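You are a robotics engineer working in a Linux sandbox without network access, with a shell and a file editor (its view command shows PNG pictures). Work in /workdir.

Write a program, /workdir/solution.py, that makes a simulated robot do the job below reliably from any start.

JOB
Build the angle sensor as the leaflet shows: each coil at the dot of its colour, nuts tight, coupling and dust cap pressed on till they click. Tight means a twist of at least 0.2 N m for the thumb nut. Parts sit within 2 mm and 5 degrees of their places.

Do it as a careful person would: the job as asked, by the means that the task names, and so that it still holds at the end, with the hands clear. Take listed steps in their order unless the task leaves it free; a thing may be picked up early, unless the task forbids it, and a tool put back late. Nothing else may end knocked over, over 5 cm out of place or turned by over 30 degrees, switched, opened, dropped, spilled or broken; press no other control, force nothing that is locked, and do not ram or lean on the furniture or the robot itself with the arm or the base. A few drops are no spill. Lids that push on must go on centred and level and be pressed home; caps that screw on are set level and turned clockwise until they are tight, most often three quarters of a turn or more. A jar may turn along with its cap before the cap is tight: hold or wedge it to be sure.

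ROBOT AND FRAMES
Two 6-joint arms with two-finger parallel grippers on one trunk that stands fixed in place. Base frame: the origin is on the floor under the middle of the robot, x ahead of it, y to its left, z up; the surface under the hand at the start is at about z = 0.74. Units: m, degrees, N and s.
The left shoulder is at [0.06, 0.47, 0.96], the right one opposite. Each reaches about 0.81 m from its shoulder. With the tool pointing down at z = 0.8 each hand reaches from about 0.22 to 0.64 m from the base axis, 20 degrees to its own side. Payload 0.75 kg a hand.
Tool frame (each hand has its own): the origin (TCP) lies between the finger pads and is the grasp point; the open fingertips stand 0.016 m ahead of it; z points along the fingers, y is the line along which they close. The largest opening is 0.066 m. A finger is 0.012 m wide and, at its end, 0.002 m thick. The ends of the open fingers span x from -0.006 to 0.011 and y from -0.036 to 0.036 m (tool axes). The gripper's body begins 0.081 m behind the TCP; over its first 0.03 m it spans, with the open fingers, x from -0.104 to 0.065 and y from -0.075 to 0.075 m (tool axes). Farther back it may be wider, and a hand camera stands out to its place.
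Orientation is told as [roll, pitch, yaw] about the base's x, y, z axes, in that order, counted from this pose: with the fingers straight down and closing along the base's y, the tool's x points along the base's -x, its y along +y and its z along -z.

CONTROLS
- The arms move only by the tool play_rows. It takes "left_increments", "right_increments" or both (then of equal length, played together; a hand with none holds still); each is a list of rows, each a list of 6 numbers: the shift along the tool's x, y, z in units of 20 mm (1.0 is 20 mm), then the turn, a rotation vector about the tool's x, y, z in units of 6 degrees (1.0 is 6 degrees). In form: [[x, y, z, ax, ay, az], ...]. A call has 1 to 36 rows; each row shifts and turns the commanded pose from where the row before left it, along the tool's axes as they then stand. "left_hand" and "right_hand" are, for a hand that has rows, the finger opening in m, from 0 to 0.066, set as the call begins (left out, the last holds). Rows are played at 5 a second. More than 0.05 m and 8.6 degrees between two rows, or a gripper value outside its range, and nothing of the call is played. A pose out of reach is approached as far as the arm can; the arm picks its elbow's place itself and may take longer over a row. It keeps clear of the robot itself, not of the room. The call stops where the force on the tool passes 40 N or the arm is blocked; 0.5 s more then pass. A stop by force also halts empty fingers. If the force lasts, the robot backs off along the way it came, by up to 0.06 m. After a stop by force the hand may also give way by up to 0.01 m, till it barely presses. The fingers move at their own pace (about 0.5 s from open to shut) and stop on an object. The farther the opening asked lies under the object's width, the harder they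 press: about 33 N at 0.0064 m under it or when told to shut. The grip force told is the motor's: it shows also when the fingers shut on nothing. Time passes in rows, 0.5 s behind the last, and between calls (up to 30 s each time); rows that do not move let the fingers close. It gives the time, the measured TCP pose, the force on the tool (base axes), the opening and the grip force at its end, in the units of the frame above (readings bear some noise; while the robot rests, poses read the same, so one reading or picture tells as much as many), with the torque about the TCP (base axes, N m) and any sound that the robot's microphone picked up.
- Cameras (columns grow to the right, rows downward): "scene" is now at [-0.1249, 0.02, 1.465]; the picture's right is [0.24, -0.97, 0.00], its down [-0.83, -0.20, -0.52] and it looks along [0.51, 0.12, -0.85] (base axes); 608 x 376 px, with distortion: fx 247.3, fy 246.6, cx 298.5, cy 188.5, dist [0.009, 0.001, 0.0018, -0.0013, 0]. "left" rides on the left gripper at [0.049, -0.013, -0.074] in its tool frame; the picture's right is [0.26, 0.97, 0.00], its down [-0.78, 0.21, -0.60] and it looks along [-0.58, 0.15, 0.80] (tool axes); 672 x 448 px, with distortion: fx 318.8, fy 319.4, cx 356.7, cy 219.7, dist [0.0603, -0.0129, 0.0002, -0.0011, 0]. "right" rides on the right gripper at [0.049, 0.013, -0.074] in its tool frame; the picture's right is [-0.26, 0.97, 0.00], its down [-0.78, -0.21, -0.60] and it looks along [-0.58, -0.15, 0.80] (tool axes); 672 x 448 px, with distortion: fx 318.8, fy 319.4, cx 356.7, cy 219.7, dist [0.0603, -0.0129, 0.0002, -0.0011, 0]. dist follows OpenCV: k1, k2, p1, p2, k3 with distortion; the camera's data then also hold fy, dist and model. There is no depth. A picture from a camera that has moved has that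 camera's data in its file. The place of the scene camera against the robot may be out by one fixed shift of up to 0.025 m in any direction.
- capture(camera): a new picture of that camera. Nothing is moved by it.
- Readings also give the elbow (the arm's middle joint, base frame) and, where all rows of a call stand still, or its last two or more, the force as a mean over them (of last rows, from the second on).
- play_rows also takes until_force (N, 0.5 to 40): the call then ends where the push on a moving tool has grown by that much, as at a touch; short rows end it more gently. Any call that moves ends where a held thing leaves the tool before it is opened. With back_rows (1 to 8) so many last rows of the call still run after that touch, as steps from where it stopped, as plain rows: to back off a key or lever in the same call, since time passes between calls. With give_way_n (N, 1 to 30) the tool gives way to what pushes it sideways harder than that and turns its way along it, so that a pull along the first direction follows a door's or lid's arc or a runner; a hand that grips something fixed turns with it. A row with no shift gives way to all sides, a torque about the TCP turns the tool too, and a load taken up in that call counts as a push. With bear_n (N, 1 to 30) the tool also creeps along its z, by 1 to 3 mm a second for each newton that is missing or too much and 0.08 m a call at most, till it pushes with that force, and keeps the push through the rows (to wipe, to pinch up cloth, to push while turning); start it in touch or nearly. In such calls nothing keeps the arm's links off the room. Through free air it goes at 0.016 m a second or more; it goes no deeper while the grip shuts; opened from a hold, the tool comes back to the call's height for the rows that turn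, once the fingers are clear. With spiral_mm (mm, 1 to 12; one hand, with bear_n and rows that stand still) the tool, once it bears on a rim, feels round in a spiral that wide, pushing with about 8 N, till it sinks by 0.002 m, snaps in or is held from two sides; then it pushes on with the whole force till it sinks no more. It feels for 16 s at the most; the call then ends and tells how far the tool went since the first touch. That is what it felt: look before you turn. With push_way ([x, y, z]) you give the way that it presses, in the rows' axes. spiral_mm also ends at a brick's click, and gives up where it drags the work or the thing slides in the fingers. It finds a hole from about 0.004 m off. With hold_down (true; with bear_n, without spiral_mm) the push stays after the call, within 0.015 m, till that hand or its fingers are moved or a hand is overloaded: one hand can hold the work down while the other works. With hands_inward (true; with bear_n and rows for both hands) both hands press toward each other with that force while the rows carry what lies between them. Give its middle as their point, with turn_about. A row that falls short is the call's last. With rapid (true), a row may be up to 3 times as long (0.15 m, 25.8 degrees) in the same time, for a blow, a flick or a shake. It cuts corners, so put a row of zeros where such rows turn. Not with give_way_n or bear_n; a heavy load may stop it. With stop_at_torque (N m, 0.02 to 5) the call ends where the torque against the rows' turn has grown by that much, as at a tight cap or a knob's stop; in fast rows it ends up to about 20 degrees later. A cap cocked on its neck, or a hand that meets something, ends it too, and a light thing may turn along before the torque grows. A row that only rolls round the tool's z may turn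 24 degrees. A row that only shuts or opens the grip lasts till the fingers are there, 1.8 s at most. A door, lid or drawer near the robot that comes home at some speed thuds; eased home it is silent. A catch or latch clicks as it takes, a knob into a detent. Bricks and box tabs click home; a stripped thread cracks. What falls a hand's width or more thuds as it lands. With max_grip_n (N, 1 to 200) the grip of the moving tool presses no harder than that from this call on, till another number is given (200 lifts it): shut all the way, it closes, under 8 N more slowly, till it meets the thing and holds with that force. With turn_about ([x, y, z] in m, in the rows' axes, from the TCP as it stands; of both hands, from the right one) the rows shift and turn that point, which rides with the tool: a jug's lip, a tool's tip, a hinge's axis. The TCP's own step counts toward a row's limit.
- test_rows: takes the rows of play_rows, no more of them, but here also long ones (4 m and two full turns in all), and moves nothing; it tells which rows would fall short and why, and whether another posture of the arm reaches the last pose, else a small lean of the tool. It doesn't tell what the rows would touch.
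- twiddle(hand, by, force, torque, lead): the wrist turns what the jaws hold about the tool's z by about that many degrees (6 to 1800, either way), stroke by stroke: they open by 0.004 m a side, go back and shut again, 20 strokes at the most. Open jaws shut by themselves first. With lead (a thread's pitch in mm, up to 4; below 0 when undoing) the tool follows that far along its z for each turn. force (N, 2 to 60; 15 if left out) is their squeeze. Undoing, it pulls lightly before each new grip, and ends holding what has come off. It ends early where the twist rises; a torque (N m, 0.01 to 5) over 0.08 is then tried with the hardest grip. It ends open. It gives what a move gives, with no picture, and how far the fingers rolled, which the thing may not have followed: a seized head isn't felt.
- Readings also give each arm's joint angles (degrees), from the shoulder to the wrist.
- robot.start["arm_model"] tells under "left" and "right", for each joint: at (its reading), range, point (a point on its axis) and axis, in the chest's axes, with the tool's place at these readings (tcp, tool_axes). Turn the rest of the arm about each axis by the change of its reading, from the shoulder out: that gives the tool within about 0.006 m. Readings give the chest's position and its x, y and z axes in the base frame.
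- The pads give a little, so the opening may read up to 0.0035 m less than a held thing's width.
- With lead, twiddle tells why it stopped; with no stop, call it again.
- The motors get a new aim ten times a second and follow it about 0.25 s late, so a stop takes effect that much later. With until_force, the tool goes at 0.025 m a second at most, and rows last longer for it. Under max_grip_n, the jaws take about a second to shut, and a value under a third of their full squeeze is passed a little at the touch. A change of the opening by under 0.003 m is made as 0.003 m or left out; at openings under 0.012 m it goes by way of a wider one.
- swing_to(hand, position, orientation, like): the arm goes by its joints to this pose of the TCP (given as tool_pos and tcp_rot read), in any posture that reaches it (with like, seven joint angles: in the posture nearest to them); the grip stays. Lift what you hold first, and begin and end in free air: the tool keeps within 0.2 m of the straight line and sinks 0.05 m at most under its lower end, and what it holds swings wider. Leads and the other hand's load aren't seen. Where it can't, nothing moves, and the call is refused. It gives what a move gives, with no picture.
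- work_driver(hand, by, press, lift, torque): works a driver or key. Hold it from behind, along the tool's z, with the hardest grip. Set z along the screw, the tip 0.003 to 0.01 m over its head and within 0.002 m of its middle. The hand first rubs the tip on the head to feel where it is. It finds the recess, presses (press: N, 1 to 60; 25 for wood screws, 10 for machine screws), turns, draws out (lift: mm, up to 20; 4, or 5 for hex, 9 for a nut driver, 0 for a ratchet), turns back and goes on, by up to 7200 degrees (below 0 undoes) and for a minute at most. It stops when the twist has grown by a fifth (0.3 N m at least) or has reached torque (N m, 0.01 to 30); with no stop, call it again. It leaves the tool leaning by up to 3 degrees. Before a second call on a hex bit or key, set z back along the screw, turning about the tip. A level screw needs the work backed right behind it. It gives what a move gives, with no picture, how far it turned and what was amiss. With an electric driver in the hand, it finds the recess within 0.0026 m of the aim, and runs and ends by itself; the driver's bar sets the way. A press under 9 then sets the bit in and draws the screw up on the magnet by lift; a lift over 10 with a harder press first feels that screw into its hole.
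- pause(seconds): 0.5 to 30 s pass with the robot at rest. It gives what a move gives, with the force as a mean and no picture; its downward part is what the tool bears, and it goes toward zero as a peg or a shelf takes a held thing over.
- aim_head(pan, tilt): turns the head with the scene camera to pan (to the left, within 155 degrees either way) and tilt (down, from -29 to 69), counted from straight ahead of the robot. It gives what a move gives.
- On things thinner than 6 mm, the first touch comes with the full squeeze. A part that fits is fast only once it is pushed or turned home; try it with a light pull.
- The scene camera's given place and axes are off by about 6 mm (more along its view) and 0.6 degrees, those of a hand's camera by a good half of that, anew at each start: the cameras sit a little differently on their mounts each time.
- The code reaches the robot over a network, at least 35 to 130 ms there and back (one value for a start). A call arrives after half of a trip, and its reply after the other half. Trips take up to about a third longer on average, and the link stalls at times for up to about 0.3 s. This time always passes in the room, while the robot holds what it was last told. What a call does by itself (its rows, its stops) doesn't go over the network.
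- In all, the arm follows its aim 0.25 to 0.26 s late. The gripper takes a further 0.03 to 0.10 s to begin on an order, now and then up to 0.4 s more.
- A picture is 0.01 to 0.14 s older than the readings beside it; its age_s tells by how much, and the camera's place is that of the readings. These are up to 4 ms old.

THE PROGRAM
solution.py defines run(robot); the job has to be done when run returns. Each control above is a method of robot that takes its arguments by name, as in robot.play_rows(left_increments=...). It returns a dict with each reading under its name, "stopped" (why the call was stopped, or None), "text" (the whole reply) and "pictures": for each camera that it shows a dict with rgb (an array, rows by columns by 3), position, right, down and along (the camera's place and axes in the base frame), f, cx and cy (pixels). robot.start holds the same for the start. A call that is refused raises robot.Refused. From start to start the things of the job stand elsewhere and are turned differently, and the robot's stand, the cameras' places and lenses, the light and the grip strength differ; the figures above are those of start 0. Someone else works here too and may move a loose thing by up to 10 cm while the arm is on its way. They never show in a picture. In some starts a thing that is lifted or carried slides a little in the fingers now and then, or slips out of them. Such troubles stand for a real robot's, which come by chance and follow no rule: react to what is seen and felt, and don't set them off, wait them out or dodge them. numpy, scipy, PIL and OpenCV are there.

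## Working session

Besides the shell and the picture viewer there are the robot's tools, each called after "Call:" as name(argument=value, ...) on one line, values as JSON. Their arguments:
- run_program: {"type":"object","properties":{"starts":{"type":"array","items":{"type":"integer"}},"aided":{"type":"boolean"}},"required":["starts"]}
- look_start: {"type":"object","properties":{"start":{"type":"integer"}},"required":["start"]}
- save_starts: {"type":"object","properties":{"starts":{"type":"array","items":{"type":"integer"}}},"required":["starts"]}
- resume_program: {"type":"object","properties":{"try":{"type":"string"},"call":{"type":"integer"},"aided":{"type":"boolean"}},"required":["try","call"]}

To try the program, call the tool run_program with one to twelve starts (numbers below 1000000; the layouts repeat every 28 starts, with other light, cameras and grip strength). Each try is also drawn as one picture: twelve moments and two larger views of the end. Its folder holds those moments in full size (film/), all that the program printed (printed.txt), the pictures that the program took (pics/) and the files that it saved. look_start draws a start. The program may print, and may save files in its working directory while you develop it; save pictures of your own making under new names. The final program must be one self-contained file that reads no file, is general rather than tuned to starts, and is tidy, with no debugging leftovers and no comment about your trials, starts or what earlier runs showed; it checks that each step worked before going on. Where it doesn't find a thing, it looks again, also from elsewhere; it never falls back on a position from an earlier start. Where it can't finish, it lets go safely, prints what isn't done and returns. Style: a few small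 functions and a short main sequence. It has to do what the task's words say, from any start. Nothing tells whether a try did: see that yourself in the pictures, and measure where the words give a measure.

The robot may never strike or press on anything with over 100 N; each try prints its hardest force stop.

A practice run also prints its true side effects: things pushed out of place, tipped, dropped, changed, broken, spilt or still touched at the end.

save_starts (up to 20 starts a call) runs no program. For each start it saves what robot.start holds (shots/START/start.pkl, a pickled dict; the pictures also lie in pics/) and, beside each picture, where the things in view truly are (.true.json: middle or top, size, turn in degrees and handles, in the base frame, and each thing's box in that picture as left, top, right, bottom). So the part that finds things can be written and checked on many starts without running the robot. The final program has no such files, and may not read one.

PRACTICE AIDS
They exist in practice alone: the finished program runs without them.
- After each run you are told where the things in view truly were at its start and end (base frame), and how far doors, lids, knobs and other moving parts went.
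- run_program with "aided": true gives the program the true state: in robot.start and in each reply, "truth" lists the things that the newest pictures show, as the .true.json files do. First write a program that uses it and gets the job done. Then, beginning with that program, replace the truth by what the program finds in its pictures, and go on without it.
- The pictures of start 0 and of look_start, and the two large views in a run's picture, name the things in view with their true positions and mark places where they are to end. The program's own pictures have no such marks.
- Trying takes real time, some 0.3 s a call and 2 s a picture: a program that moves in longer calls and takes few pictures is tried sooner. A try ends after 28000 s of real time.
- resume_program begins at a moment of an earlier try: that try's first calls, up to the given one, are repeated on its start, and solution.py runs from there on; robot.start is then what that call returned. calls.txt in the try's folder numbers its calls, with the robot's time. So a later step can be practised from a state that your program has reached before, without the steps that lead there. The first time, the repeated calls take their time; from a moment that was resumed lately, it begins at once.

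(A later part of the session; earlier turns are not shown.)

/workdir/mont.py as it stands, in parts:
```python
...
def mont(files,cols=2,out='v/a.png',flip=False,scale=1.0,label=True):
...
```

Call:
run_program(starts=[115,117,118,120,121,122,123,124,125,126])

```text
start 115: the program ran to its end; ended at 1481 s after 942 calls; force stops 0; side effects: none; picture: runs/059_start115/film.png
truly, at the start (base frame, m): coil middle [0.439, 0.258, 0.759], turned -79.0 degrees; coil middle [0.399, 0.372, 0.753], turned 20.0 degrees; coil middle [0.426, 0.204, 0.759], turned -89.0 degrees; coil middle [0.465, 0.144, 0.756], turned -130.0 degrees; coil middle [0.342, 0.191, 0.753], turned -123.0 degrees; coil middle [0.568, 0.317, 0.753], turned -5.0 degrees; ball bearing middle [0.327, 0.274, 0.745], turned -40.0 degrees; ball bearing middle [0.634, 0.092, 0.745], turned 56.0 degrees; magnet shaft middle [0.554, 0.16, 0.779], turned -173.0 degrees; spacer middle [0.401, 0.429, 0.759], turned -8.0 degrees; spacer middle [0.662, 0.291, 0.759], turned 77.0 degrees; spacer middle [0.532, 0.356, 0.759], turned -28.0 degrees; round circuit board middle [0.45, -0.409, 0.753], turned -71.0 degrees; end plate middle [0.687, -0.304, 0.751], turned -38.0 degrees; thumb nut middle [0.369, 0.074, 0.747], turned 43.0 degrees; thumb nut middle [0.381, -0.101, 0.747], turned -39.0 degrees
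truly, at the end (base frame, m): ball bearing middle [0.52, 0.0, 0.821], turned 48.0 degrees; magnet shaft middle [0.52, 0.0, 0.8], turned 167.0 degrees; spacer middle [0.49, 0.052, 0.779], turned 5.0 degrees; round circuit board middle [0.519, 0.0, 0.811], turned -90.0 degrees; end plate middle [0.519, 0.0, 0.81], turned -90.0 degrees; thumb nut middle [0.49, 0.052, 0.818], turned 86.0 degrees; thumb nut middle [0.49, -0.052, 0.818], turned -60.0 degrees; thumb nut middle [0.58, 0.0, 0.818], turned 49.0 degrees; shaft coupling middle [0.52, 0.0, 0.838], turned -75.0 degrees; dust cap middle [0.474, 0.0, 0.821], turned 145.0 degrees
Trying again: the part slipped out of the fingers
Trying again: the part slipped out of the fingers
Trying again: the part slipped out of the fingers
The angle sensor is built.

start 117: the program ran to its end; ended at 1406 s after 854 calls; force stops 0; side effects: none; picture: runs/059_start117/film.png
truly, at the start (base frame, m): coil middle [0.434, 0.218, 0.753], turned -62.0 degrees; coil middle [0.348, 0.464, 0.753], turned -141.0 degrees; coil middle [0.245, 0.207, 0.753], turned -40.0 degrees; coil middle [0.356, 0.194, 0.756], turned -93.0 degrees; coil middle [0.307, 0.324, 0.759], turned 176.0 degrees; coil middle [0.324, 0.392, 0.756], turned 172.0 degrees; ball bearing middle [0.241, 0.065, 0.745], turned 176.0 degrees; ball bearing middle [0.484, -0.132, 0.745], turned -112.0 degrees; magnet shaft middle [0.652, 0.357, 0.779], turned 143.0 degrees; spacer middle [0.402, 0.401, 0.759], turned 85.0 degrees; spacer middle [0.603, 0.107, 0.759], turned 72.0 degrees; spacer middle [0.448, 0.388, 0.759], turned 1.0 degrees; round circuit board middle [0.302, -0.295, 0.762], turned 104.0 degrees; end plate middle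 [0.528, -0.279, 0.751], turned -9.0 degrees; thumb nut middle [0.252, 0.156, 0.747], turned 73.0 degrees; thumb nut middle [0.221, -0.015, 0.747], turned 8.0 degrees
truly, at the end (base frame, m): ball bearing middle [0.419, 0.05, 0.82], turned 90.0 degrees; spacer middle [0.39, -0.002, 0.779], turned 87.0 degrees; round circuit board middle [0.42, 0.05, 0.811], turned -90.0 degrees; end plate middle [0.42, 0.05, 0.81], turned -90.0 degrees; thumb nut middle [0.48, 0.05, 0.818], turned 144.0 degrees; thumb nut middle [0.39, 0.102, 0.818], turned -134.0 degrees; thumb nut middle [0.39, -0.002, 0.818], turned 21.0 degrees; shaft coupling middle [0.419, 0.051, 0.838], turned -66.0 degrees; dust cap middle [0.375, 0.05, 0.821], turned -147.0 degrees
Trying again: the part slipped out of the fingers
Trying again: the part slipped out of the fingers
Trying again: the part slipped out of the fingers
The angle sensor is built.

start 118: the program ran to its end; ended at 1272 s after 821 calls; force stops 1, the hardest at 40 N; side effects: none; picture: runs/059_start118/film.png
truly, at the start (base frame, m): coil middle [0.528, 0.26, 0.753], turned 57.0 degrees; coil middle [0.462, 0.484, 0.753], turned 149.0 degrees; coil middle [0.409, 0.299, 0.759], turned -87.0 degrees; coil middle [0.43, 0.231, 0.752], turned 0.0 degrees; coil middle [0.38, 0.381, 0.759], turned 11.0 degrees; coil middle [0.431, 0.388, 0.759], turned -30.0 degrees; ball bearing middle [0.337, 0.156, 0.745], turned 87.0 degrees; ball bearing middle [0.395, 0.021, 0.745], turned 114.0 degrees; magnet shaft middle [0.569, 0.277, 0.759], turned -172.0 degrees; spacer middle [0.375, 0.503, 0.759], turned -112.0 degrees; spacer middle [0.525, 0.429, 0.759], turned -147.0 degrees; spacer middle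 [0.411, 0.19, 0.759], turned -159.0 degrees; round circuit board middle [0.38, -0.185, 0.763], turned -88.0 degrees; end plate middle [0.616, -0.218, 0.751], turned 7.0 degrees; thumb nut middle [0.323, 0.237, 0.747], turned -53.0 degrees; thumb nut middle [0.417, -0.045, 0.747], turned -65.0 degrees
truly, at the end (base frame, m): coil middle [0.485, 0.08, 0.773], turned -31.0 degrees; ball bearing middle [0.52, 0.1, 0.82], turned 27.0 degrees; spacer middle [0.49, 0.152, 0.779], turned 1.0 degrees; spacer middle [0.489, 0.048, 0.779], turned -124.0 degrees; round circuit board middle [0.52, 0.1, 0.811], turned -90.0 degrees; end plate middle [0.52, 0.1, 0.81], turned -90.0 degrees; thumb nut middle [0.58, 0.1, 0.818], turned 71.0 degrees; thumb nut middle [0.49, 0.152, 0.818], turned 96.0 degrees; thumb nut middle [0.49, 0.048, 0.818], turned -131.0 degrees; shaft coupling middle [0.52, 0.1, 0.838], turned -173.0 degrees; dust cap middle [0.475, 0.1, 0.821], turned -33.0 degrees
Trying again: the part slipped out of the fingers
Trying again: the part slipped out of the fingers
The angle sensor is built.

start 120: the program ran to its end; ended at 1282 s after 791 calls; force stops 0; side effects: none; picture: runs/059_start120/film.png
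truly, at the start (base frame, m): coil middle [0.439, 0.257, 0.753], turned -134.0 degrees; coil middle [0.309, 0.373, 0.759], turned 85.0 degrees; coil middle [0.315, 0.224, 0.759], turned 130.0 degrees; coil middle [0.466, 0.207, 0.753], turned -126.0 degrees; coil middle [0.31, 0.286, 0.759], turned 122.0 degrees; coil middle [0.381, 0.384, 0.756], turned 75.0 degrees; ball bearing middle [0.585, 0.302, 0.745], turned 16.0 degrees; magnet shaft middle [0.486, 0.43, 0.779], turned 95.0 degrees; spacer middle [0.469, 0.38, 0.759], turned 137.0 degrees; spacer middle [0.59, 0.15, 0.759], turned -172.0 degrees; spacer middle [0.599, 0.251, 0.759], turned -11.0 degrees; round circuit board middle [0.311, -0.223, 0.763], turned -171.0 degrees; end plate middle [0.501, -0.163, 0.751], turned -72.0 degrees; thumb nut middle [0.262, 0.133, 0.747], turned 136.0 degrees; thumb nut middle [0.285, -0.009, 0.747], turned -170.0 degrees; thumb nut middle [0.248, 0.046, 0.747], turned 41.0 degrees
truly, at the end (base frame, m): ball bearing middle [0.42, 0.05, 0.821], turned 27.0 degrees; round circuit board middle [0.42, 0.049, 0.811], turned -90.0 degrees; end plate middle [0.42, 0.05, 0.81], turned -90.0 degrees; thumb nut middle [0.39, -0.002, 0.818], turned -158.0 degrees; thumb nut middle [0.48, 0.05, 0.818], turned 1.0 degrees; thumb nut middle [0.39, 0.102, 0.818], turned -121.0 degrees; shaft coupling middle [0.419, 0.05, 0.838], turned -40.0 degrees; dust cap middle [0.375, 0.049, 0.821], turned 95.0 degrees
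Trying again: the red coil does not show between the fingers
Trying again: the part slipped out of the fingers
Trying again: the arm met something on its way
Trying again: the part slipped out of the fingers
Trying again: the part slipped out of the fingers
The angle sensor is built.

start 121: the program ran to its end; ended at 1729 s after 980 calls; force stops 0; side effects: none; picture: runs/059_start121/film.png
truly, at the start (base frame, m): coil middle [0.304, 0.316, 0.759], turned 101.0 degrees; coil middle [0.267, 0.437, 0.753], turned 168.0 degrees; coil middle [0.261, 0.227, 0.759], turned 70.0 degrees; coil middle [0.31, 0.193, 0.756], turned -41.0 degrees; coil middle [0.256, 0.28, 0.759], turned -5.0 degrees; coil middle [0.41, 0.394, 0.753], turned 173.0 degrees; ball bearing middle [0.531, 0.391, 0.745], turned -99.0 degrees; ball bearing middle [0.249, -0.006, 0.745], turned 76.0 degrees; magnet shaft middle [0.356, 0.229, 0.759], turned 166.0 degrees; spacer middle [0.425, 0.257, 0.759], turned 69.0 degrees; spacer middle [0.424, 0.432, 0.759], turned -111.0 degrees; spacer middle [0.314, 0.422, 0.759], turned -83.0 degrees; round circuit board middle [0.239, -0.219, 0.763], turned -163.0 degrees; end plate middle [0.44, -0.274, 0.751], turned -4.0 degrees; thumb nut middle [0.248, 0.166, 0.747], turned -124.0 degrees; thumb nut middle [0.233, 0.057, 0.747], turned -6.0 degrees
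truly, at the end (base frame, m): ball bearing middle [0.37, 0.05, 0.821], turned -19.0 degrees; round circuit board middle [0.37, 0.05, 0.811], turned -90.0 degrees; end plate middle [0.37, 0.05, 0.81], turned -90.0 degrees; thumb nut middle [0.34, 0.102, 0.818], turned -162.0 degrees; thumb nut middle [0.34, -0.002, 0.818], turned -82.0 degrees; thumb nut middle [0.43, 0.05, 0.818], turned -66.0 degrees; shaft coupling middle [0.37, 0.05, 0.838], turned 52.0 degrees; dust cap middle [0.325, 0.05, 0.821], turned 143.0 degrees
Trying again: the fingers did not close on the blue coil
Trying again: something is in the way of the fingers
Trying again: the circuit board sits too far askew in the fingers
Trying again: the part slipped out of the fingers
The angle sensor is built.

start 122: the program ran to its end; ended at 1488 s after 1098 calls; force stops 0; side effects: none; picture: runs/059_start122/film.png
truly, at the start (base frame, m): coil middle [0.503, 0.372, 0.753], turned -44.0 degrees; coil middle [0.35, 0.477, 0.753], turned 22.0 degrees; coil middle [0.367, 0.277, 0.759], turned -160.0 degrees; coil middle [0.66, 0.177, 0.753], turned -102.0 degrees; coil middle [0.403, 0.369, 0.759], turned 16.0 degrees; coil middle [0.518, 0.438, 0.753], turned 123.0 degrees; ball bearing middle [0.541, -0.053, 0.745], turned 73.0 degrees; ball bearing middle [0.635, 0.067, 0.745], turned 114.0 degrees; magnet shaft middle [0.405, 0.509, 0.779], turned 4.0 degrees; spacer middle [0.538, 0.298, 0.759], turned 153.0 degrees; spacer middle [0.701, 0.148, 0.759], turned -169.0 degrees; spacer middle [0.685, 0.102, 0.759], turned -83.0 degrees; round circuit board middle [0.355, -0.193, 0.761], turned 109.0 degrees; end plate middle [0.591, -0.181, 0.751], turned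 -78.0 degrees; thumb nut middle [0.353, 0.149, 0.747], turned 148.0 degrees; thumb nut middle [0.402, 0.133, 0.747], turned -79.0 degrees
truly, at the end (base frame, m): coil middle [0.485, 0.08, 0.773], turned 21.0 degrees; magnet shaft middle [0.52, 0.1, 0.8], turned 43.0 degrees; spacer middle [0.49, 0.048, 0.779], turned -138.0 degrees; spacer middle [0.49, 0.151, 0.779], turned -127.0 degrees; round circuit board middle [0.52, 0.1, 0.811], turned -90.0 degrees; end plate middle [0.52, 0.1, 0.811], turned -90.0 degrees; thumb nut middle [0.353, 0.149, 0.747], turned 148.0 degrees; thumb nut middle [0.402, 0.133, 0.747], turned -79.0 degrees; thumb nut middle [0.346, 0.05, 0.747], turned 156.0 degrees; shaft coupling middle [0.385, -0.058, 0.748], turned 116.0 degrees; dust cap middle [0.491, -0.05, 0.747], turned -4.0 degrees
Trying again: something is in the way of the fingers
Trying again: something is in the way of the fingers
Trying again: no bearing was found that can be taken
Trying again: no bearing was found that can be taken
Trying again: no bearing was found that can be taken
Trying again: no bearing was found that can be taken
Trying again: no bearing was found that can be taken
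Trying again: no bearing was found that can be taken
Trying again: no bearing was found that can be taken
Trying again: no bearing was found that can be taken
Not fitted: bearing, thumb nut, thumb nut, thumb nut, dust cap, coupling

start 123: the program ran to its end; ended at 1434 s after 979 calls; force stops 0; side effects: none; picture: runs/059_start123/film.png
truly, at the start (base frame, m): coil middle [0.336, 0.385, 0.759], turned 151.0 degrees; coil middle [0.236, 0.393, 0.753], turned -4.0 degrees; coil middle [0.3, 0.3, 0.759], turned -103.0 degrees; coil middle [0.346, 0.288, 0.759], turned -90.0 degrees; coil middle [0.227, 0.336, 0.753], turned -124.0 degrees; coil middle [0.478, 0.442, 0.753], turned -15.0 degrees; ball bearing middle [0.694, 0.384, 0.745], turned -76.0 degrees; ball bearing middle [0.231, 0.091, 0.745], turned 176.0 degrees; magnet shaft middle [0.261, 0.212, 0.779], turned 34.0 degrees; spacer middle [0.355, 0.443, 0.759], turned -165.0 degrees; spacer middle [0.56, 0.165, 0.759], turned -49.0 degrees; spacer middle [0.53, 0.33, 0.765], turned -88.0 degrees; round circuit board middle [0.277, -0.177, 0.763], turned -55.0 degrees; end plate middle [0.554, -0.275, 0.751], turned 93.0 degrees; thumb nut middle [0.24, 0.275, 0.747], turned -125.0 degrees; thumb nut middle [0.283, 0.094, 0.747], turned 28.0 degrees
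truly, at the end (base frame, m): coil middle [0.386, 0.12, 0.773], turned -157.0 degrees; coil middle [0.42, 0.14, 0.773], turned 112.0 degrees; coil middle [0.455, 0.08, 0.773], turned 70.0 degrees; coil middle [0.385, 0.08, 0.773], turned 68.0 degrees; ball bearing middle [0.694, 0.384, 0.745], turned -76.0 degrees; magnet shaft middle [0.42, 0.1, 0.8], turned -25.0 degrees; spacer middle [0.391, 0.152, 0.779], turned -78.0 degrees; spacer middle [0.39, 0.048, 0.779], turned -39.0 degrees; round circuit board middle [0.417, 0.098, 0.825], turned -88.0 degrees; end plate middle [0.554, -0.275, 0.751], turned 93.0 degrees; thumb nut middle [0.24, 0.275, 0.747], turned -125.0 degrees; thumb nut middle [0.283, 0.094, 0.747], turned 28.0 degrees; thumb nut middle [0.297, 0.149, 0.747], turned 33.0 degrees; shaft coupling middle [0.264, 0.012, 0.748], turned 134.0 degrees; dust cap middle [0.259, -0.039, 0.747], turned -86.0 degrees
The circuit board is not in its seat yet.
Trying again: the part slipped out of the fingers
Trying again: no circuit board was found that can be taken
Trying again: no circuit board was found that can be taken
Trying again: no circuit board was found that can be taken
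Trying again: no circuit board was found that can be taken
Trying again: no circuit board was found that can be taken
Trying again: no circuit board was found that can be taken
Not fitted: circuit board, end plate, bearing, thumb nut, thumb nut, thumb nut, dust cap, coupling

start 124: the program ran to its end; ended at 1352 s after 826 calls; force stops 0; side effects: none; picture: runs/059_start124/film.png
truly, at the start (base frame, m): coil middle [0.517, 0.281, 0.753], turned 100.0 degrees; coil middle [0.278, 0.409, 0.753], turned -51.0 degrees; coil middle [0.384, 0.277, 0.759], turned -53.0 degrees; coil middle [0.449, 0.206, 0.753], turned -91.0 degrees; coil middle [0.289, 0.326, 0.753], turned -4.0 degrees; coil middle [0.473, 0.471, 0.753], turned -6.0 degrees; ball bearing middle [0.546, -0.117, 0.745], turned -98.0 degrees; ball bearing middle [0.425, -0.378, 0.745], turned -3.0 degrees; magnet shaft middle [0.635, 0.13, 0.779], turned 143.0 degrees; spacer middle [0.541, 0.189, 0.759], turned -3.0 degrees; spacer middle [0.648, 0.362, 0.759], turned 88.0 degrees; spacer middle [0.362, 0.112, 0.759], turned 57.0 degrees; round circuit board middle [0.401, -0.27, 0.763], turned -174.0 degrees; end plate middle [0.576, -0.334, 0.751], turned 80.0 degrees; thumb nut middle [0.346, 0.17, 0.747], turned -143.0 degrees; thumb nut middle [0.346, 0.055, 0.747], turned 20.0 degrees
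truly, at the end (base frame, m): ball bearing middle [0.47, 0.05, 0.82], turned -38.0 degrees; spacer middle [0.44, -0.002, 0.779], turned 51.0 degrees; round circuit board middle [0.47, 0.05, 0.811], turned -90.0 degrees; end plate middle [0.47, 0.05, 0.81], turned -90.0 degrees; thumb nut middle [0.53, 0.05, 0.818], turned 70.0 degrees; thumb nut middle [0.44, 0.102, 0.818], turned 96.0 degrees; thumb nut middle [0.44, -0.002, 0.818], turned 86.0 degrees; shaft coupling middle [0.469, 0.05, 0.838], turned -29.0 degrees; dust cap middle [0.425, 0.05, 0.821], turned -55.0 degrees
Trying again: the part slipped out of the fingers
The angle sensor is built.

start 125: the program ran to its end; ended at 1303 s after 942 calls; force stops 0; side effects: none; picture: runs/059_start125/film.png
truly, at the start (base frame, m): coil middle [0.402, 0.198, 0.759], turned -98.0 degrees; coil middle [0.413, 0.442, 0.753], turned -162.0 degrees; coil middle [0.339, 0.253, 0.753], turned 145.0 degrees; coil middle [0.446, 0.188, 0.759], turned -90.0 degrees; coil middle [0.436, 0.275, 0.759], turned -97.0 degrees; coil middle [0.513, 0.431, 0.753], turned -76.0 degrees; ball bearing middle [0.565, 0.202, 0.745], turned -42.0 degrees; ball bearing middle [0.379, -0.177, 0.745], turned -136.0 degrees; magnet shaft middle [0.353, 0.323, 0.779], turned 56.0 degrees; spacer middle [0.561, 0.153, 0.759], turned 129.0 degrees; spacer middle [0.659, 0.34, 0.759], turned 178.0 degrees; spacer middle [0.616, 0.083, 0.759], turned 45.0 degrees; round circuit board middle [0.457, -0.296, 0.763], turned 173.0 degrees; end plate middle [0.641, -0.255, 0.751], turned 96.0 degrees; thumb nut middle [0.349, 0.048, 0.747], turned -45.0 degrees; thumb nut middle [0.401, 0.01, 0.747], turned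 -110.0 degrees
truly, at the end (base frame, m): ball bearing middle [0.565, 0.202, 0.745], turned -42.0 degrees; magnet shaft middle [0.52, 0.0, 0.8], turned 78.0 degrees; spacer middle [0.49, -0.052, 0.779], turned 98.0 degrees; spacer middle [0.49, 0.052, 0.779], turned 16.0 degrees; round circuit board middle [0.52, 0.0, 0.811], turned -90.0 degrees; end plate middle [0.641, -0.255, 0.751], turned 96.0 degrees; thumb nut middle [0.349, 0.048, 0.747], turned -45.0 degrees; thumb nut middle [0.401, 0.01, 0.747], turned -110.0 degrees; thumb nut middle [0.328, -0.058, 0.747], turned -69.0 degrees; shaft coupling middle [0.364, -0.12, 0.748], turned 70.0 degrees; dust cap middle [0.597, -0.14, 0.747], turned -131.0 degrees
The circuit board is not in its seat yet.
Trying again: the part slipped out of the fingers
Trying again: no circuit board was found that can be taken
Trying again: no circuit board was found that can be taken
Trying again: no circuit board was found that can be taken
Trying again: no circuit board was found that can be taken
Trying again: no circuit board was found that can be taken
Trying again: no circuit board was found that can be taken
Not fitted: circuit board, end plate, bearing, thumb nut, thumb nut, thumb nut, dust cap, coupling

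start 126: the program ran to its end; ended at 1266 s after 796 calls; force stops 0; side effects: none; picture: runs/059_start126/film.png
truly, at the start (base frame, m): coil middle [0.485, 0.348, 0.756], turned 24.0 degrees; coil middle [0.496, 0.475, 0.753], turned -171.0 degrees; coil middle [0.428, 0.349, 0.759], turned 1.0 degrees; coil middle [0.518, 0.299, 0.753], turned -63.0 degrees; coil middle [0.429, 0.394, 0.759], turned -138.0 degrees; coil middle [0.498, 0.417, 0.752], turned -99.0 degrees; ball bearing middle [0.344, 0.334, 0.745], turned -147.0 degrees; ball bearing middle [0.604, -0.075, 0.745], turned -96.0 degrees; magnet shaft middle [0.708, 0.268, 0.779], turned -80.0 degrees; spacer middle [0.646, 0.203, 0.759], turned 143.0 degrees; spacer middle [0.566, 0.442, 0.759], turned -82.0 degrees; spacer middle [0.397, 0.226, 0.759], turned 24.0 degrees; round circuit board middle [0.377, -0.154, 0.762], turned 60.0 degrees; end plate middle [0.631, -0.283, 0.751], turned 34.0 degrees; thumb nut middle [0.366, 0.161, 0.747], turned 23.0 degrees; thumb nut middle [0.333, 0.052, 0.747], turned -85.0 degrees
truly, at the end (base frame, m): ball bearing middle [0.52, 0.1, 0.821], turned -81.0 degrees; spacer middle [0.49, 0.048, 0.779], turned -83.0 degrees; round circuit board middle [0.52, 0.101, 0.811], turned -90.0 degrees; end plate middle [0.52, 0.1, 0.81], turned -90.0 degrees; thumb nut middle [0.58, 0.1, 0.818], turned 134.0 degrees; thumb nut middle [0.49, 0.152, 0.818], turned 14.0 degrees; thumb nut middle [0.49, 0.048, 0.818], turned 14.0 degrees; shaft coupling middle [0.52, 0.1, 0.838], turned 94.0 degrees; dust cap middle [0.475, 0.101, 0.821], turned -108.0 degrees
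The angle sensor is built.
```

```bash
cd /workdir; for s in 122 123 125; do echo $s; ls runs/059_start$s/pics | grep png | tr '\n' ' ' | sed 's/.png//g; s/_left/l/g; s/_right/r/g' ; echo; done; ls runs/059_start123/pics | head -5; cat mont.py show.py
```

```text
122
000l 000r 000_scene 004_scene 006l 009l 011l 014l 016l 020l 022l 025l 027l 031r 034r 036r 038r 041r 044r 046r 049r 051r 055l 057l 060l 062l 065l 067l 069l 072l 074l 076l 080r 082r 084r 087r 089r 091r 094r 096r 1001r 1004l 1006l 1008l 100l 1010l 1012l 1014l 1016l 1018l 1020l 1022l 1024l 1027r 1029r 1031r 1033r 1035r 1037r 1040r 1042r 1045l 1047l 1049l 1051l 1053l 1055l 1057l 1059l 1061l 1064r 1066r 1068r 1070r 1072r 1074r 1076r 1078r 1080r 1083l 1085l 1087l 1089l 1092l 1094l 1096l 1098l 1100l 1103r 1105r 1107r 1109r 110r 1111r 1113r 1115r 1117r 1120l 1122l 1124l 1126l 1128l 1130l 1132l 1134l 1136l 1138l 1141r 1143r 1145r 1147r 1149r 1151r 1153r 1155r 121r 123r 134l 143l 147l 156l 173l 176l 178l 180l 182l 184l 191l 194l 208l 213l 215l 223l 226l 231l 237l 239l 246l 250l 259l 265l 267l 274l 278l 285l 290l 292l 298l 301l 307l 312l 315l 325l 328l 333l 339l 341l 346l 349l 357l 362l 364l 371l 374l 382l 387l 389l 400l 403l 411l 416l 418l 428l 436l 439l 447l 452l 454l 457r 463r 467r 472r 476r 481r 483r 485r 493r 496r 504r 512r 517r 519r 522l 524l 526l 528l 531l 533l 535l 537l 539l 541l 544r 546r 548r 550r 552r 554r 556r 558r 560r 564l 566l 568l 570l 572l 574l 576l 578l 580l 582l 584l 587r 589r 591r 593r 595r 597r 599r 602r 604r 607l 609l 611l 613l 615l 617l 619l 621l 623l 625l 627l 629l 632r 634r 637r 639r 641r 643r 645r 648l 650l 652l 654l 656l 658l 660l 662l 664l 667r 669r 671r 674r 676r 678r 680r 682r 684r 686r 689l 691l 693l 695l 697l 699l 701l 703l 705l 707l 711r 713r 715r 717r 719r 721r 723r 725r 728l 730l 732l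 734l 736l 738l 740l 742l 744l 746l 748l 752r 754r 756r 758r 760r 762r 764r 766r 768r 771l 773l 775l 777l 779l 781l 783l 785l 788r 790r 793r 795r 797r 799r 801r 803r 805r 808l 810l 812l 814l 816l 818l 820l 822l 824l 826l 829r 831r 833r 835r 837r 840r 842r 844r 846r 849l 851l 853l 855l 857l 859l 861l 863l 865l 868r 870r 872r 874r 876r 878r 880r 882r 885r 888l 890l 892l 894l 896l 898l 900l 902l 905r 907r 909r 911r 913r 915r 917r 919r 921r 924l 926l 929l 931l 933l 935l 937l 939l 942r 944r 946r 948r 950r 952r 954r 956r 958r 960r 963l 965l 967l 969l 971l 973l 975l 977l 979l 981l 985r 987r 989r 991r 993r 995r 997r 999r 
123
000l 000r 000_scene 005_scene 007l 010l 012l 015l 017l 020l 022l 025l 027l 031r 034r 036r 039r 041r 045r 047r 050r 052r 056l 059l 061l 064l 066l 068l 071l 073l 075l 077l 080l 084r 086r 088r 091r 093r 095r 098r 1001l 1003l 1005l 1007l 1009l 100r 1012l 1014l 1016l 1019r 1021r 1023r 1025r 1027r 1029r 102r 1031r 1033r 1035r 1037r 104r 108l 119l 123l 133l 153l 155l 166l 170l 175l 181l 183l 191l 194l 200l 205l 207l 215l 218l 226l 231l 235l 240l 243l 250l 255l 258l 265l 268l 275l 280l 282l 290l 293l 298l 304l 306l 311l 316l 322l 327l 330l 340l 343l 352l 357l 359l 372l 375l 381l 386l 389l 395l 398l 405l 410l 413l 416r 424r 427r 434r 442r 447r 449r 451r 454l 468l 470l 472l 475r 477r 481l 483l 485l 487l 489l 491l 493l 495l 497l 499l 501l 503l 505l 508r 510r 513r 515r 517r 519r 521r 523r 526l 528l 530l 532l 534l 536l 538l 540l 543l 545l 547l 549l 552r 554r 556r 558r 560r 562r 564r 566r 568r 570r 574l 576l 578l 580l 582l 584l 586l 588l 590l 592l 594l 597r 599r 601r 603r 605r 607r 609r 612r 614r 616r 618r 621l 623l 625l 627l 629l 631l 633l 635l 637l 639l 642r 644r 646r 649r 651r 653r 655r 657r 659r 661r 663r 666l 668l 670l 672l 674l 676l 678l 680l 682l 685l 687l 689l 691l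 694r 696r 698r 700r 702r 704r 706r 708r 711l 713l 715l 717l 719l 721l 723l 725l 728l 730l 732l 734l 736l 739r 741r 743r 745r 747r 749r 751r 753r 755r 757r 760l 763l 765l 767l 769l 771l 773l 775l 777l 779l 781l 783l 785l 788r 790r 792r 794r 796r 798r 800r 802r 804r 807r 810l 812l 814l 816l 818l 820l 822l 824l 826l 828l 831r 833r 835r 837r 839r 841r 843r 845r 847r 849r 851l 855l 857l 859l 861l 863l 865l 867l 869l 871l 873l 875l 877l 879l 882r 884r 886r 888r 890r 892r 894r 896r 899l 901l 904l 906l 908l 910l 912l 914l 916l 918l 920l 922l 924l 927r 929r 931r 933r 935r 937r 939r 941r 943r 945r 948l 950l 952l 954l 956l 959l 961l 963l 965l 967l 969l 971l 974r 976r 978r 980r 982r 984r 986r 988r 990r 992r 995l 997l 999l 
125
000l 000r 000_scene 004_scene 006r 009r 011r 014r 016r 020r 022r 025r 027r 031l 034l 036l 039l 041l 045l 047l 050l 052l 056l 058l 061l 063l 065l 068l 070l 072l 075l 077l 079l 083r 085r 088r 090r 092r 094r 097r 099r 101r 103r 106r 114r 118r 127r 140r 144l 152l 156l 162l 167l 170l 176l 178l 189r 195r 198r 204r 209r 213l 220l 223l 230l 235l 237l 246l 251l 256l 261l 263l 270l 273l 280l 285l 287l 295l 299l 305l 310l 312l 319l 322l 329l 334l 337l 345l 348l 358l 363l 365l 372l 376l 384l 389l 391l 400l 403l 411l 416l 418l 422r 429r 432r 436r 441r 447r 449r 451r 454l 464l 467r 469r 471r 473r 476l 478l 480l 482l 484l 486l 489l 491l 493l 495l 497l 499l 502r 504r 506r 508r 510r 512r 514r 516r 518r 522l 524l 526l 528l 530l 532l 534l 536l 538l 540l 542l 545r 547r 549r 551r 553r 556r 558r 560r 562r 564r 567l 569l 571l 573l 575l 577l 579l 581l 583l 585l 587l 590l 593r 595r 597r 599r 601r 603r 605r 607r 610l 612l 614l 616l 618l 620l 622l 625l 627l 629l 632r 634r 636r 638r 640r 642r 644r 646r 648r 650r 653l 655l 657l 660l 662l 664l 666l 668l 670l 672l 674l 676l 679r 681r 683r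 685r 687r 689r 691r 693r 696l 698l 701l 703l 705l 707l 709l 711l 713l 715l 717l 720r 722r 724r 726r 728r 730r 732r 734r 736r 738r 742l 744l 746l 748l 750l 752l 754l 756l 758l 760l 762l 765r 767r 769r 771r 773r 775r 777r 779r 782l 784l 787l 789l 791l 793l 795l 797l 799l 801l 804r 806r 808r 810r 812r 814r 816r 818r 820r 822r 825l 827l 830l 832l 834l 836l 838l 840l 842l 844l 846l 848l 851r 853r 855r 857r 859r 861r 863r 865r 868l 870l 872l 874l 876l 878l 881l 883l 885l 887l 889l 891l 894r 896r 898r 900r 902r 904r 906r 908r 910r 912r 915l 917l 919l 921l 923l 926l 928l 930l 932l 934l 937r 939r 941r 943r 945r 947r 949r 951r 954l 956l 958l 960l 962l 964l 966l 968l 970l 972l 974l 976l 978l 982r 984r 986r 988r 990r 992r 994r 996r 
000_left.json
000_left.png
000_right.json
000_right.png
000_scene.json
import cv2,numpy as np,sys,glob
def mont(files,cols=2,out='v/a.png',flip=False,scale=1.0,label=True):
    ims=[]
    for f in files:
        i=cv2.imread(f) if isinstance(f,str) else f
        if flip: i=i[::-1,::-1].copy()
        if scale!=1: i=cv2.resize(i,None,fx=scale,fy=scale,interpolation=cv2.INTER_AREA if scale<1 else cv2.INTER_CUBIC)
        if label and isinstance(f,str): cv2.putText(i,f.split('/')[-1][:-4],(3,14),0,0.5,(0,255,255),1)
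        ims.append(i)
    h=max(i.shape[0] for i in ims); w=max(i.shape[1] for i in ims)
    ims=[np.pad(i,((0,h-i.shape[0]),(0,w-i.shape[1]),(0,0))) for i in ims]
    while len(ims)%cols: ims.append(np.zeros_like(ims[0]))
    cv2.imwrite(out,np.vstack([np.hstack(ims[i:i+cols]) for i in range(0,len(ims),cols)]))
# show.py RUN n[:tag] ... : logged pictures with fitted outlines
from dev import *
import re
exec(open('exp/lib.py').read());print=_print
class R: start=None;Refused=None
K={k.name:k for k in KINDS};ims=[];crop=None;s=2
for a in sys.argv[1:]:
    if a[0]=='c': crop=int(a[1:]);continue
    if a[0]=='s': s=float(a[1:]);continue
    if 'start' in a:
        run=a;L=pickle.load(open(f'runs/{run}/log.pkl','rb'));cks=sorted(int(re.findall(r'ck(\d+)',f)[0]) for f in glob.glob(f'runs/{run}/ck*.pkl'));continue
    n=int(a.rstrip('r'));D=[d for d in L['log'] if d['n']==n];d0=[d for d in D if 'pic' in d][0]
    p=dict(d0['pic']);p['rgb']=cv2.imdecode(p['rgb'],1);v=View(p,d0['camera']);v.free=cv2.imdecode(d0['free'],0)
    b=restore(R,run,max([c for c in cks if c<n] or cks[:1]));items=[]
    for d in D:
        if d.get('fit') is not None: items.append((b.sensor if d['tag'] in('sensor','base') else K[d['kind']].shape,d['fit'][0]))
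    im=draw(v,[] if a[-1]=='r' else items,s)
    if crop and items:
        c=v.pixels(carry(items[-1][1],items[-1][0].middle))*s;im=cv2.getRectSubPix(im,(crop,crop),tuple(map(float,np.rint(c))))
    cv2.putText(im,run[-2:]+':'+a,(5,20),0,.7,(0,0,255),2);ims.append(im)
w=max(1,min(len(ims),1400//ims[0].shape[1]));ims+=[0*ims[0]]*(-len(ims)%w)
cv2.imwrite('v/a.png',np.vstack([np.hstack(ims[k:k+w]) for k in range(0,len(ims),w)]))
```

View /workdir/runs/059_start122/film.png

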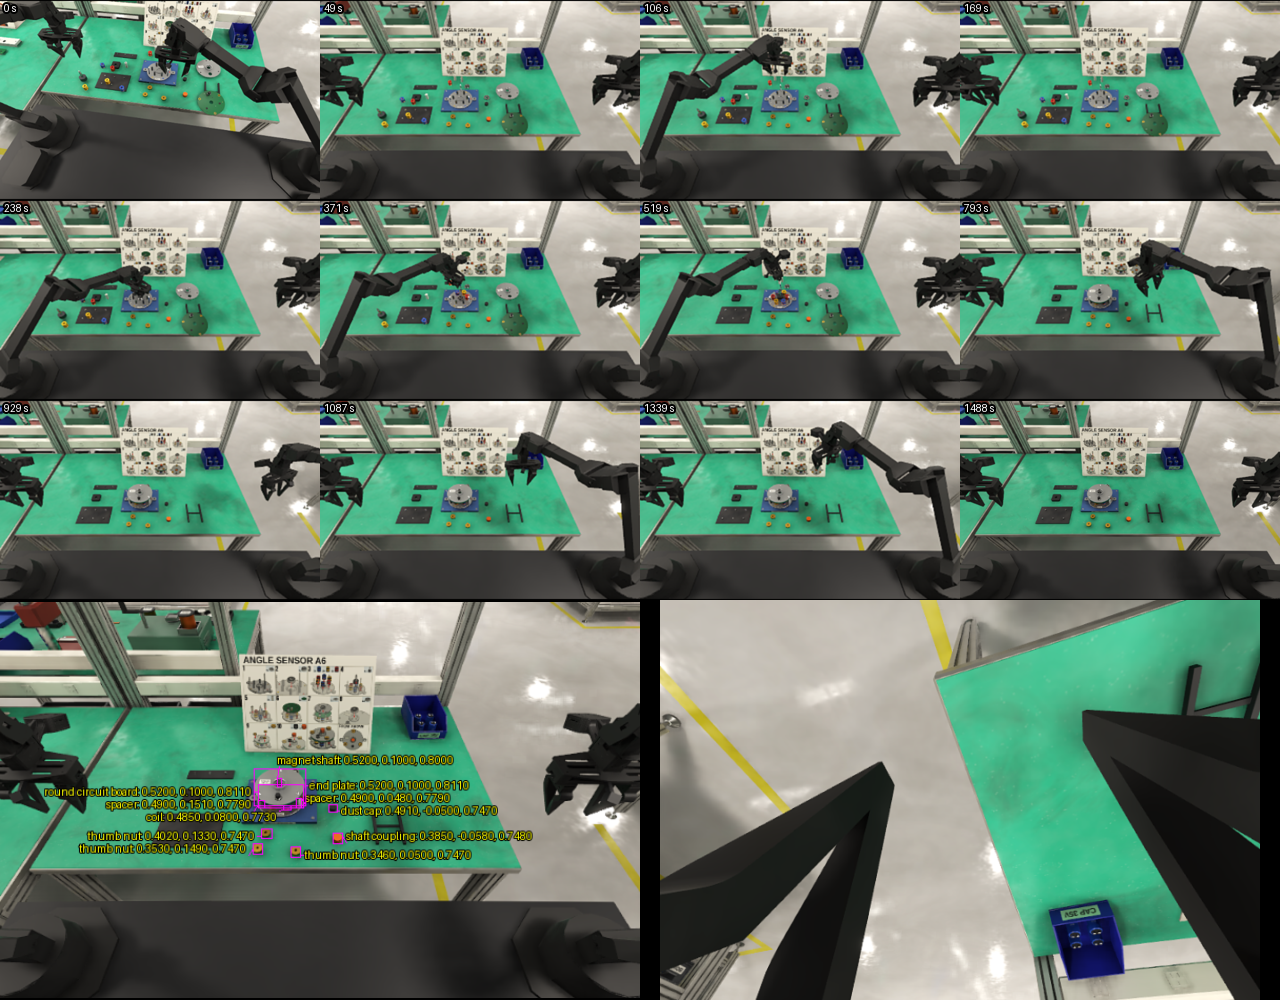

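```bash
cd /workdir && cat > pm.py <<'EOF'
# pm.py RUN_startS from to [scale] [out] : montage of the program's pictures
import sys,glob,os,re
from mont import mont
run,lo,hi=sys.argv[1],int(sys.argv[2]),int(sys.argv[3]);s=float(sys.argv[4]) if len(sys.argv)>4 else .66
F=sorted((int(os.path.basename(f).split('_')[0]),f) for f in glob.glob(f'runs/{run}/pics/*.png'))
mont([f for n,f in F if lo<=n<=hi],int(1400/(672*s)),sys.argv[5] if len(sys.argv)>5 else 'v/a.png',scale=s)
EOF
python pm.py 059_start122 96 182 .5; python pm.py 059_start123 424 477 .5 v/b.png; python pm.py 059_start125 429 476 .5 v/c.png
```

```text
(no output)
```

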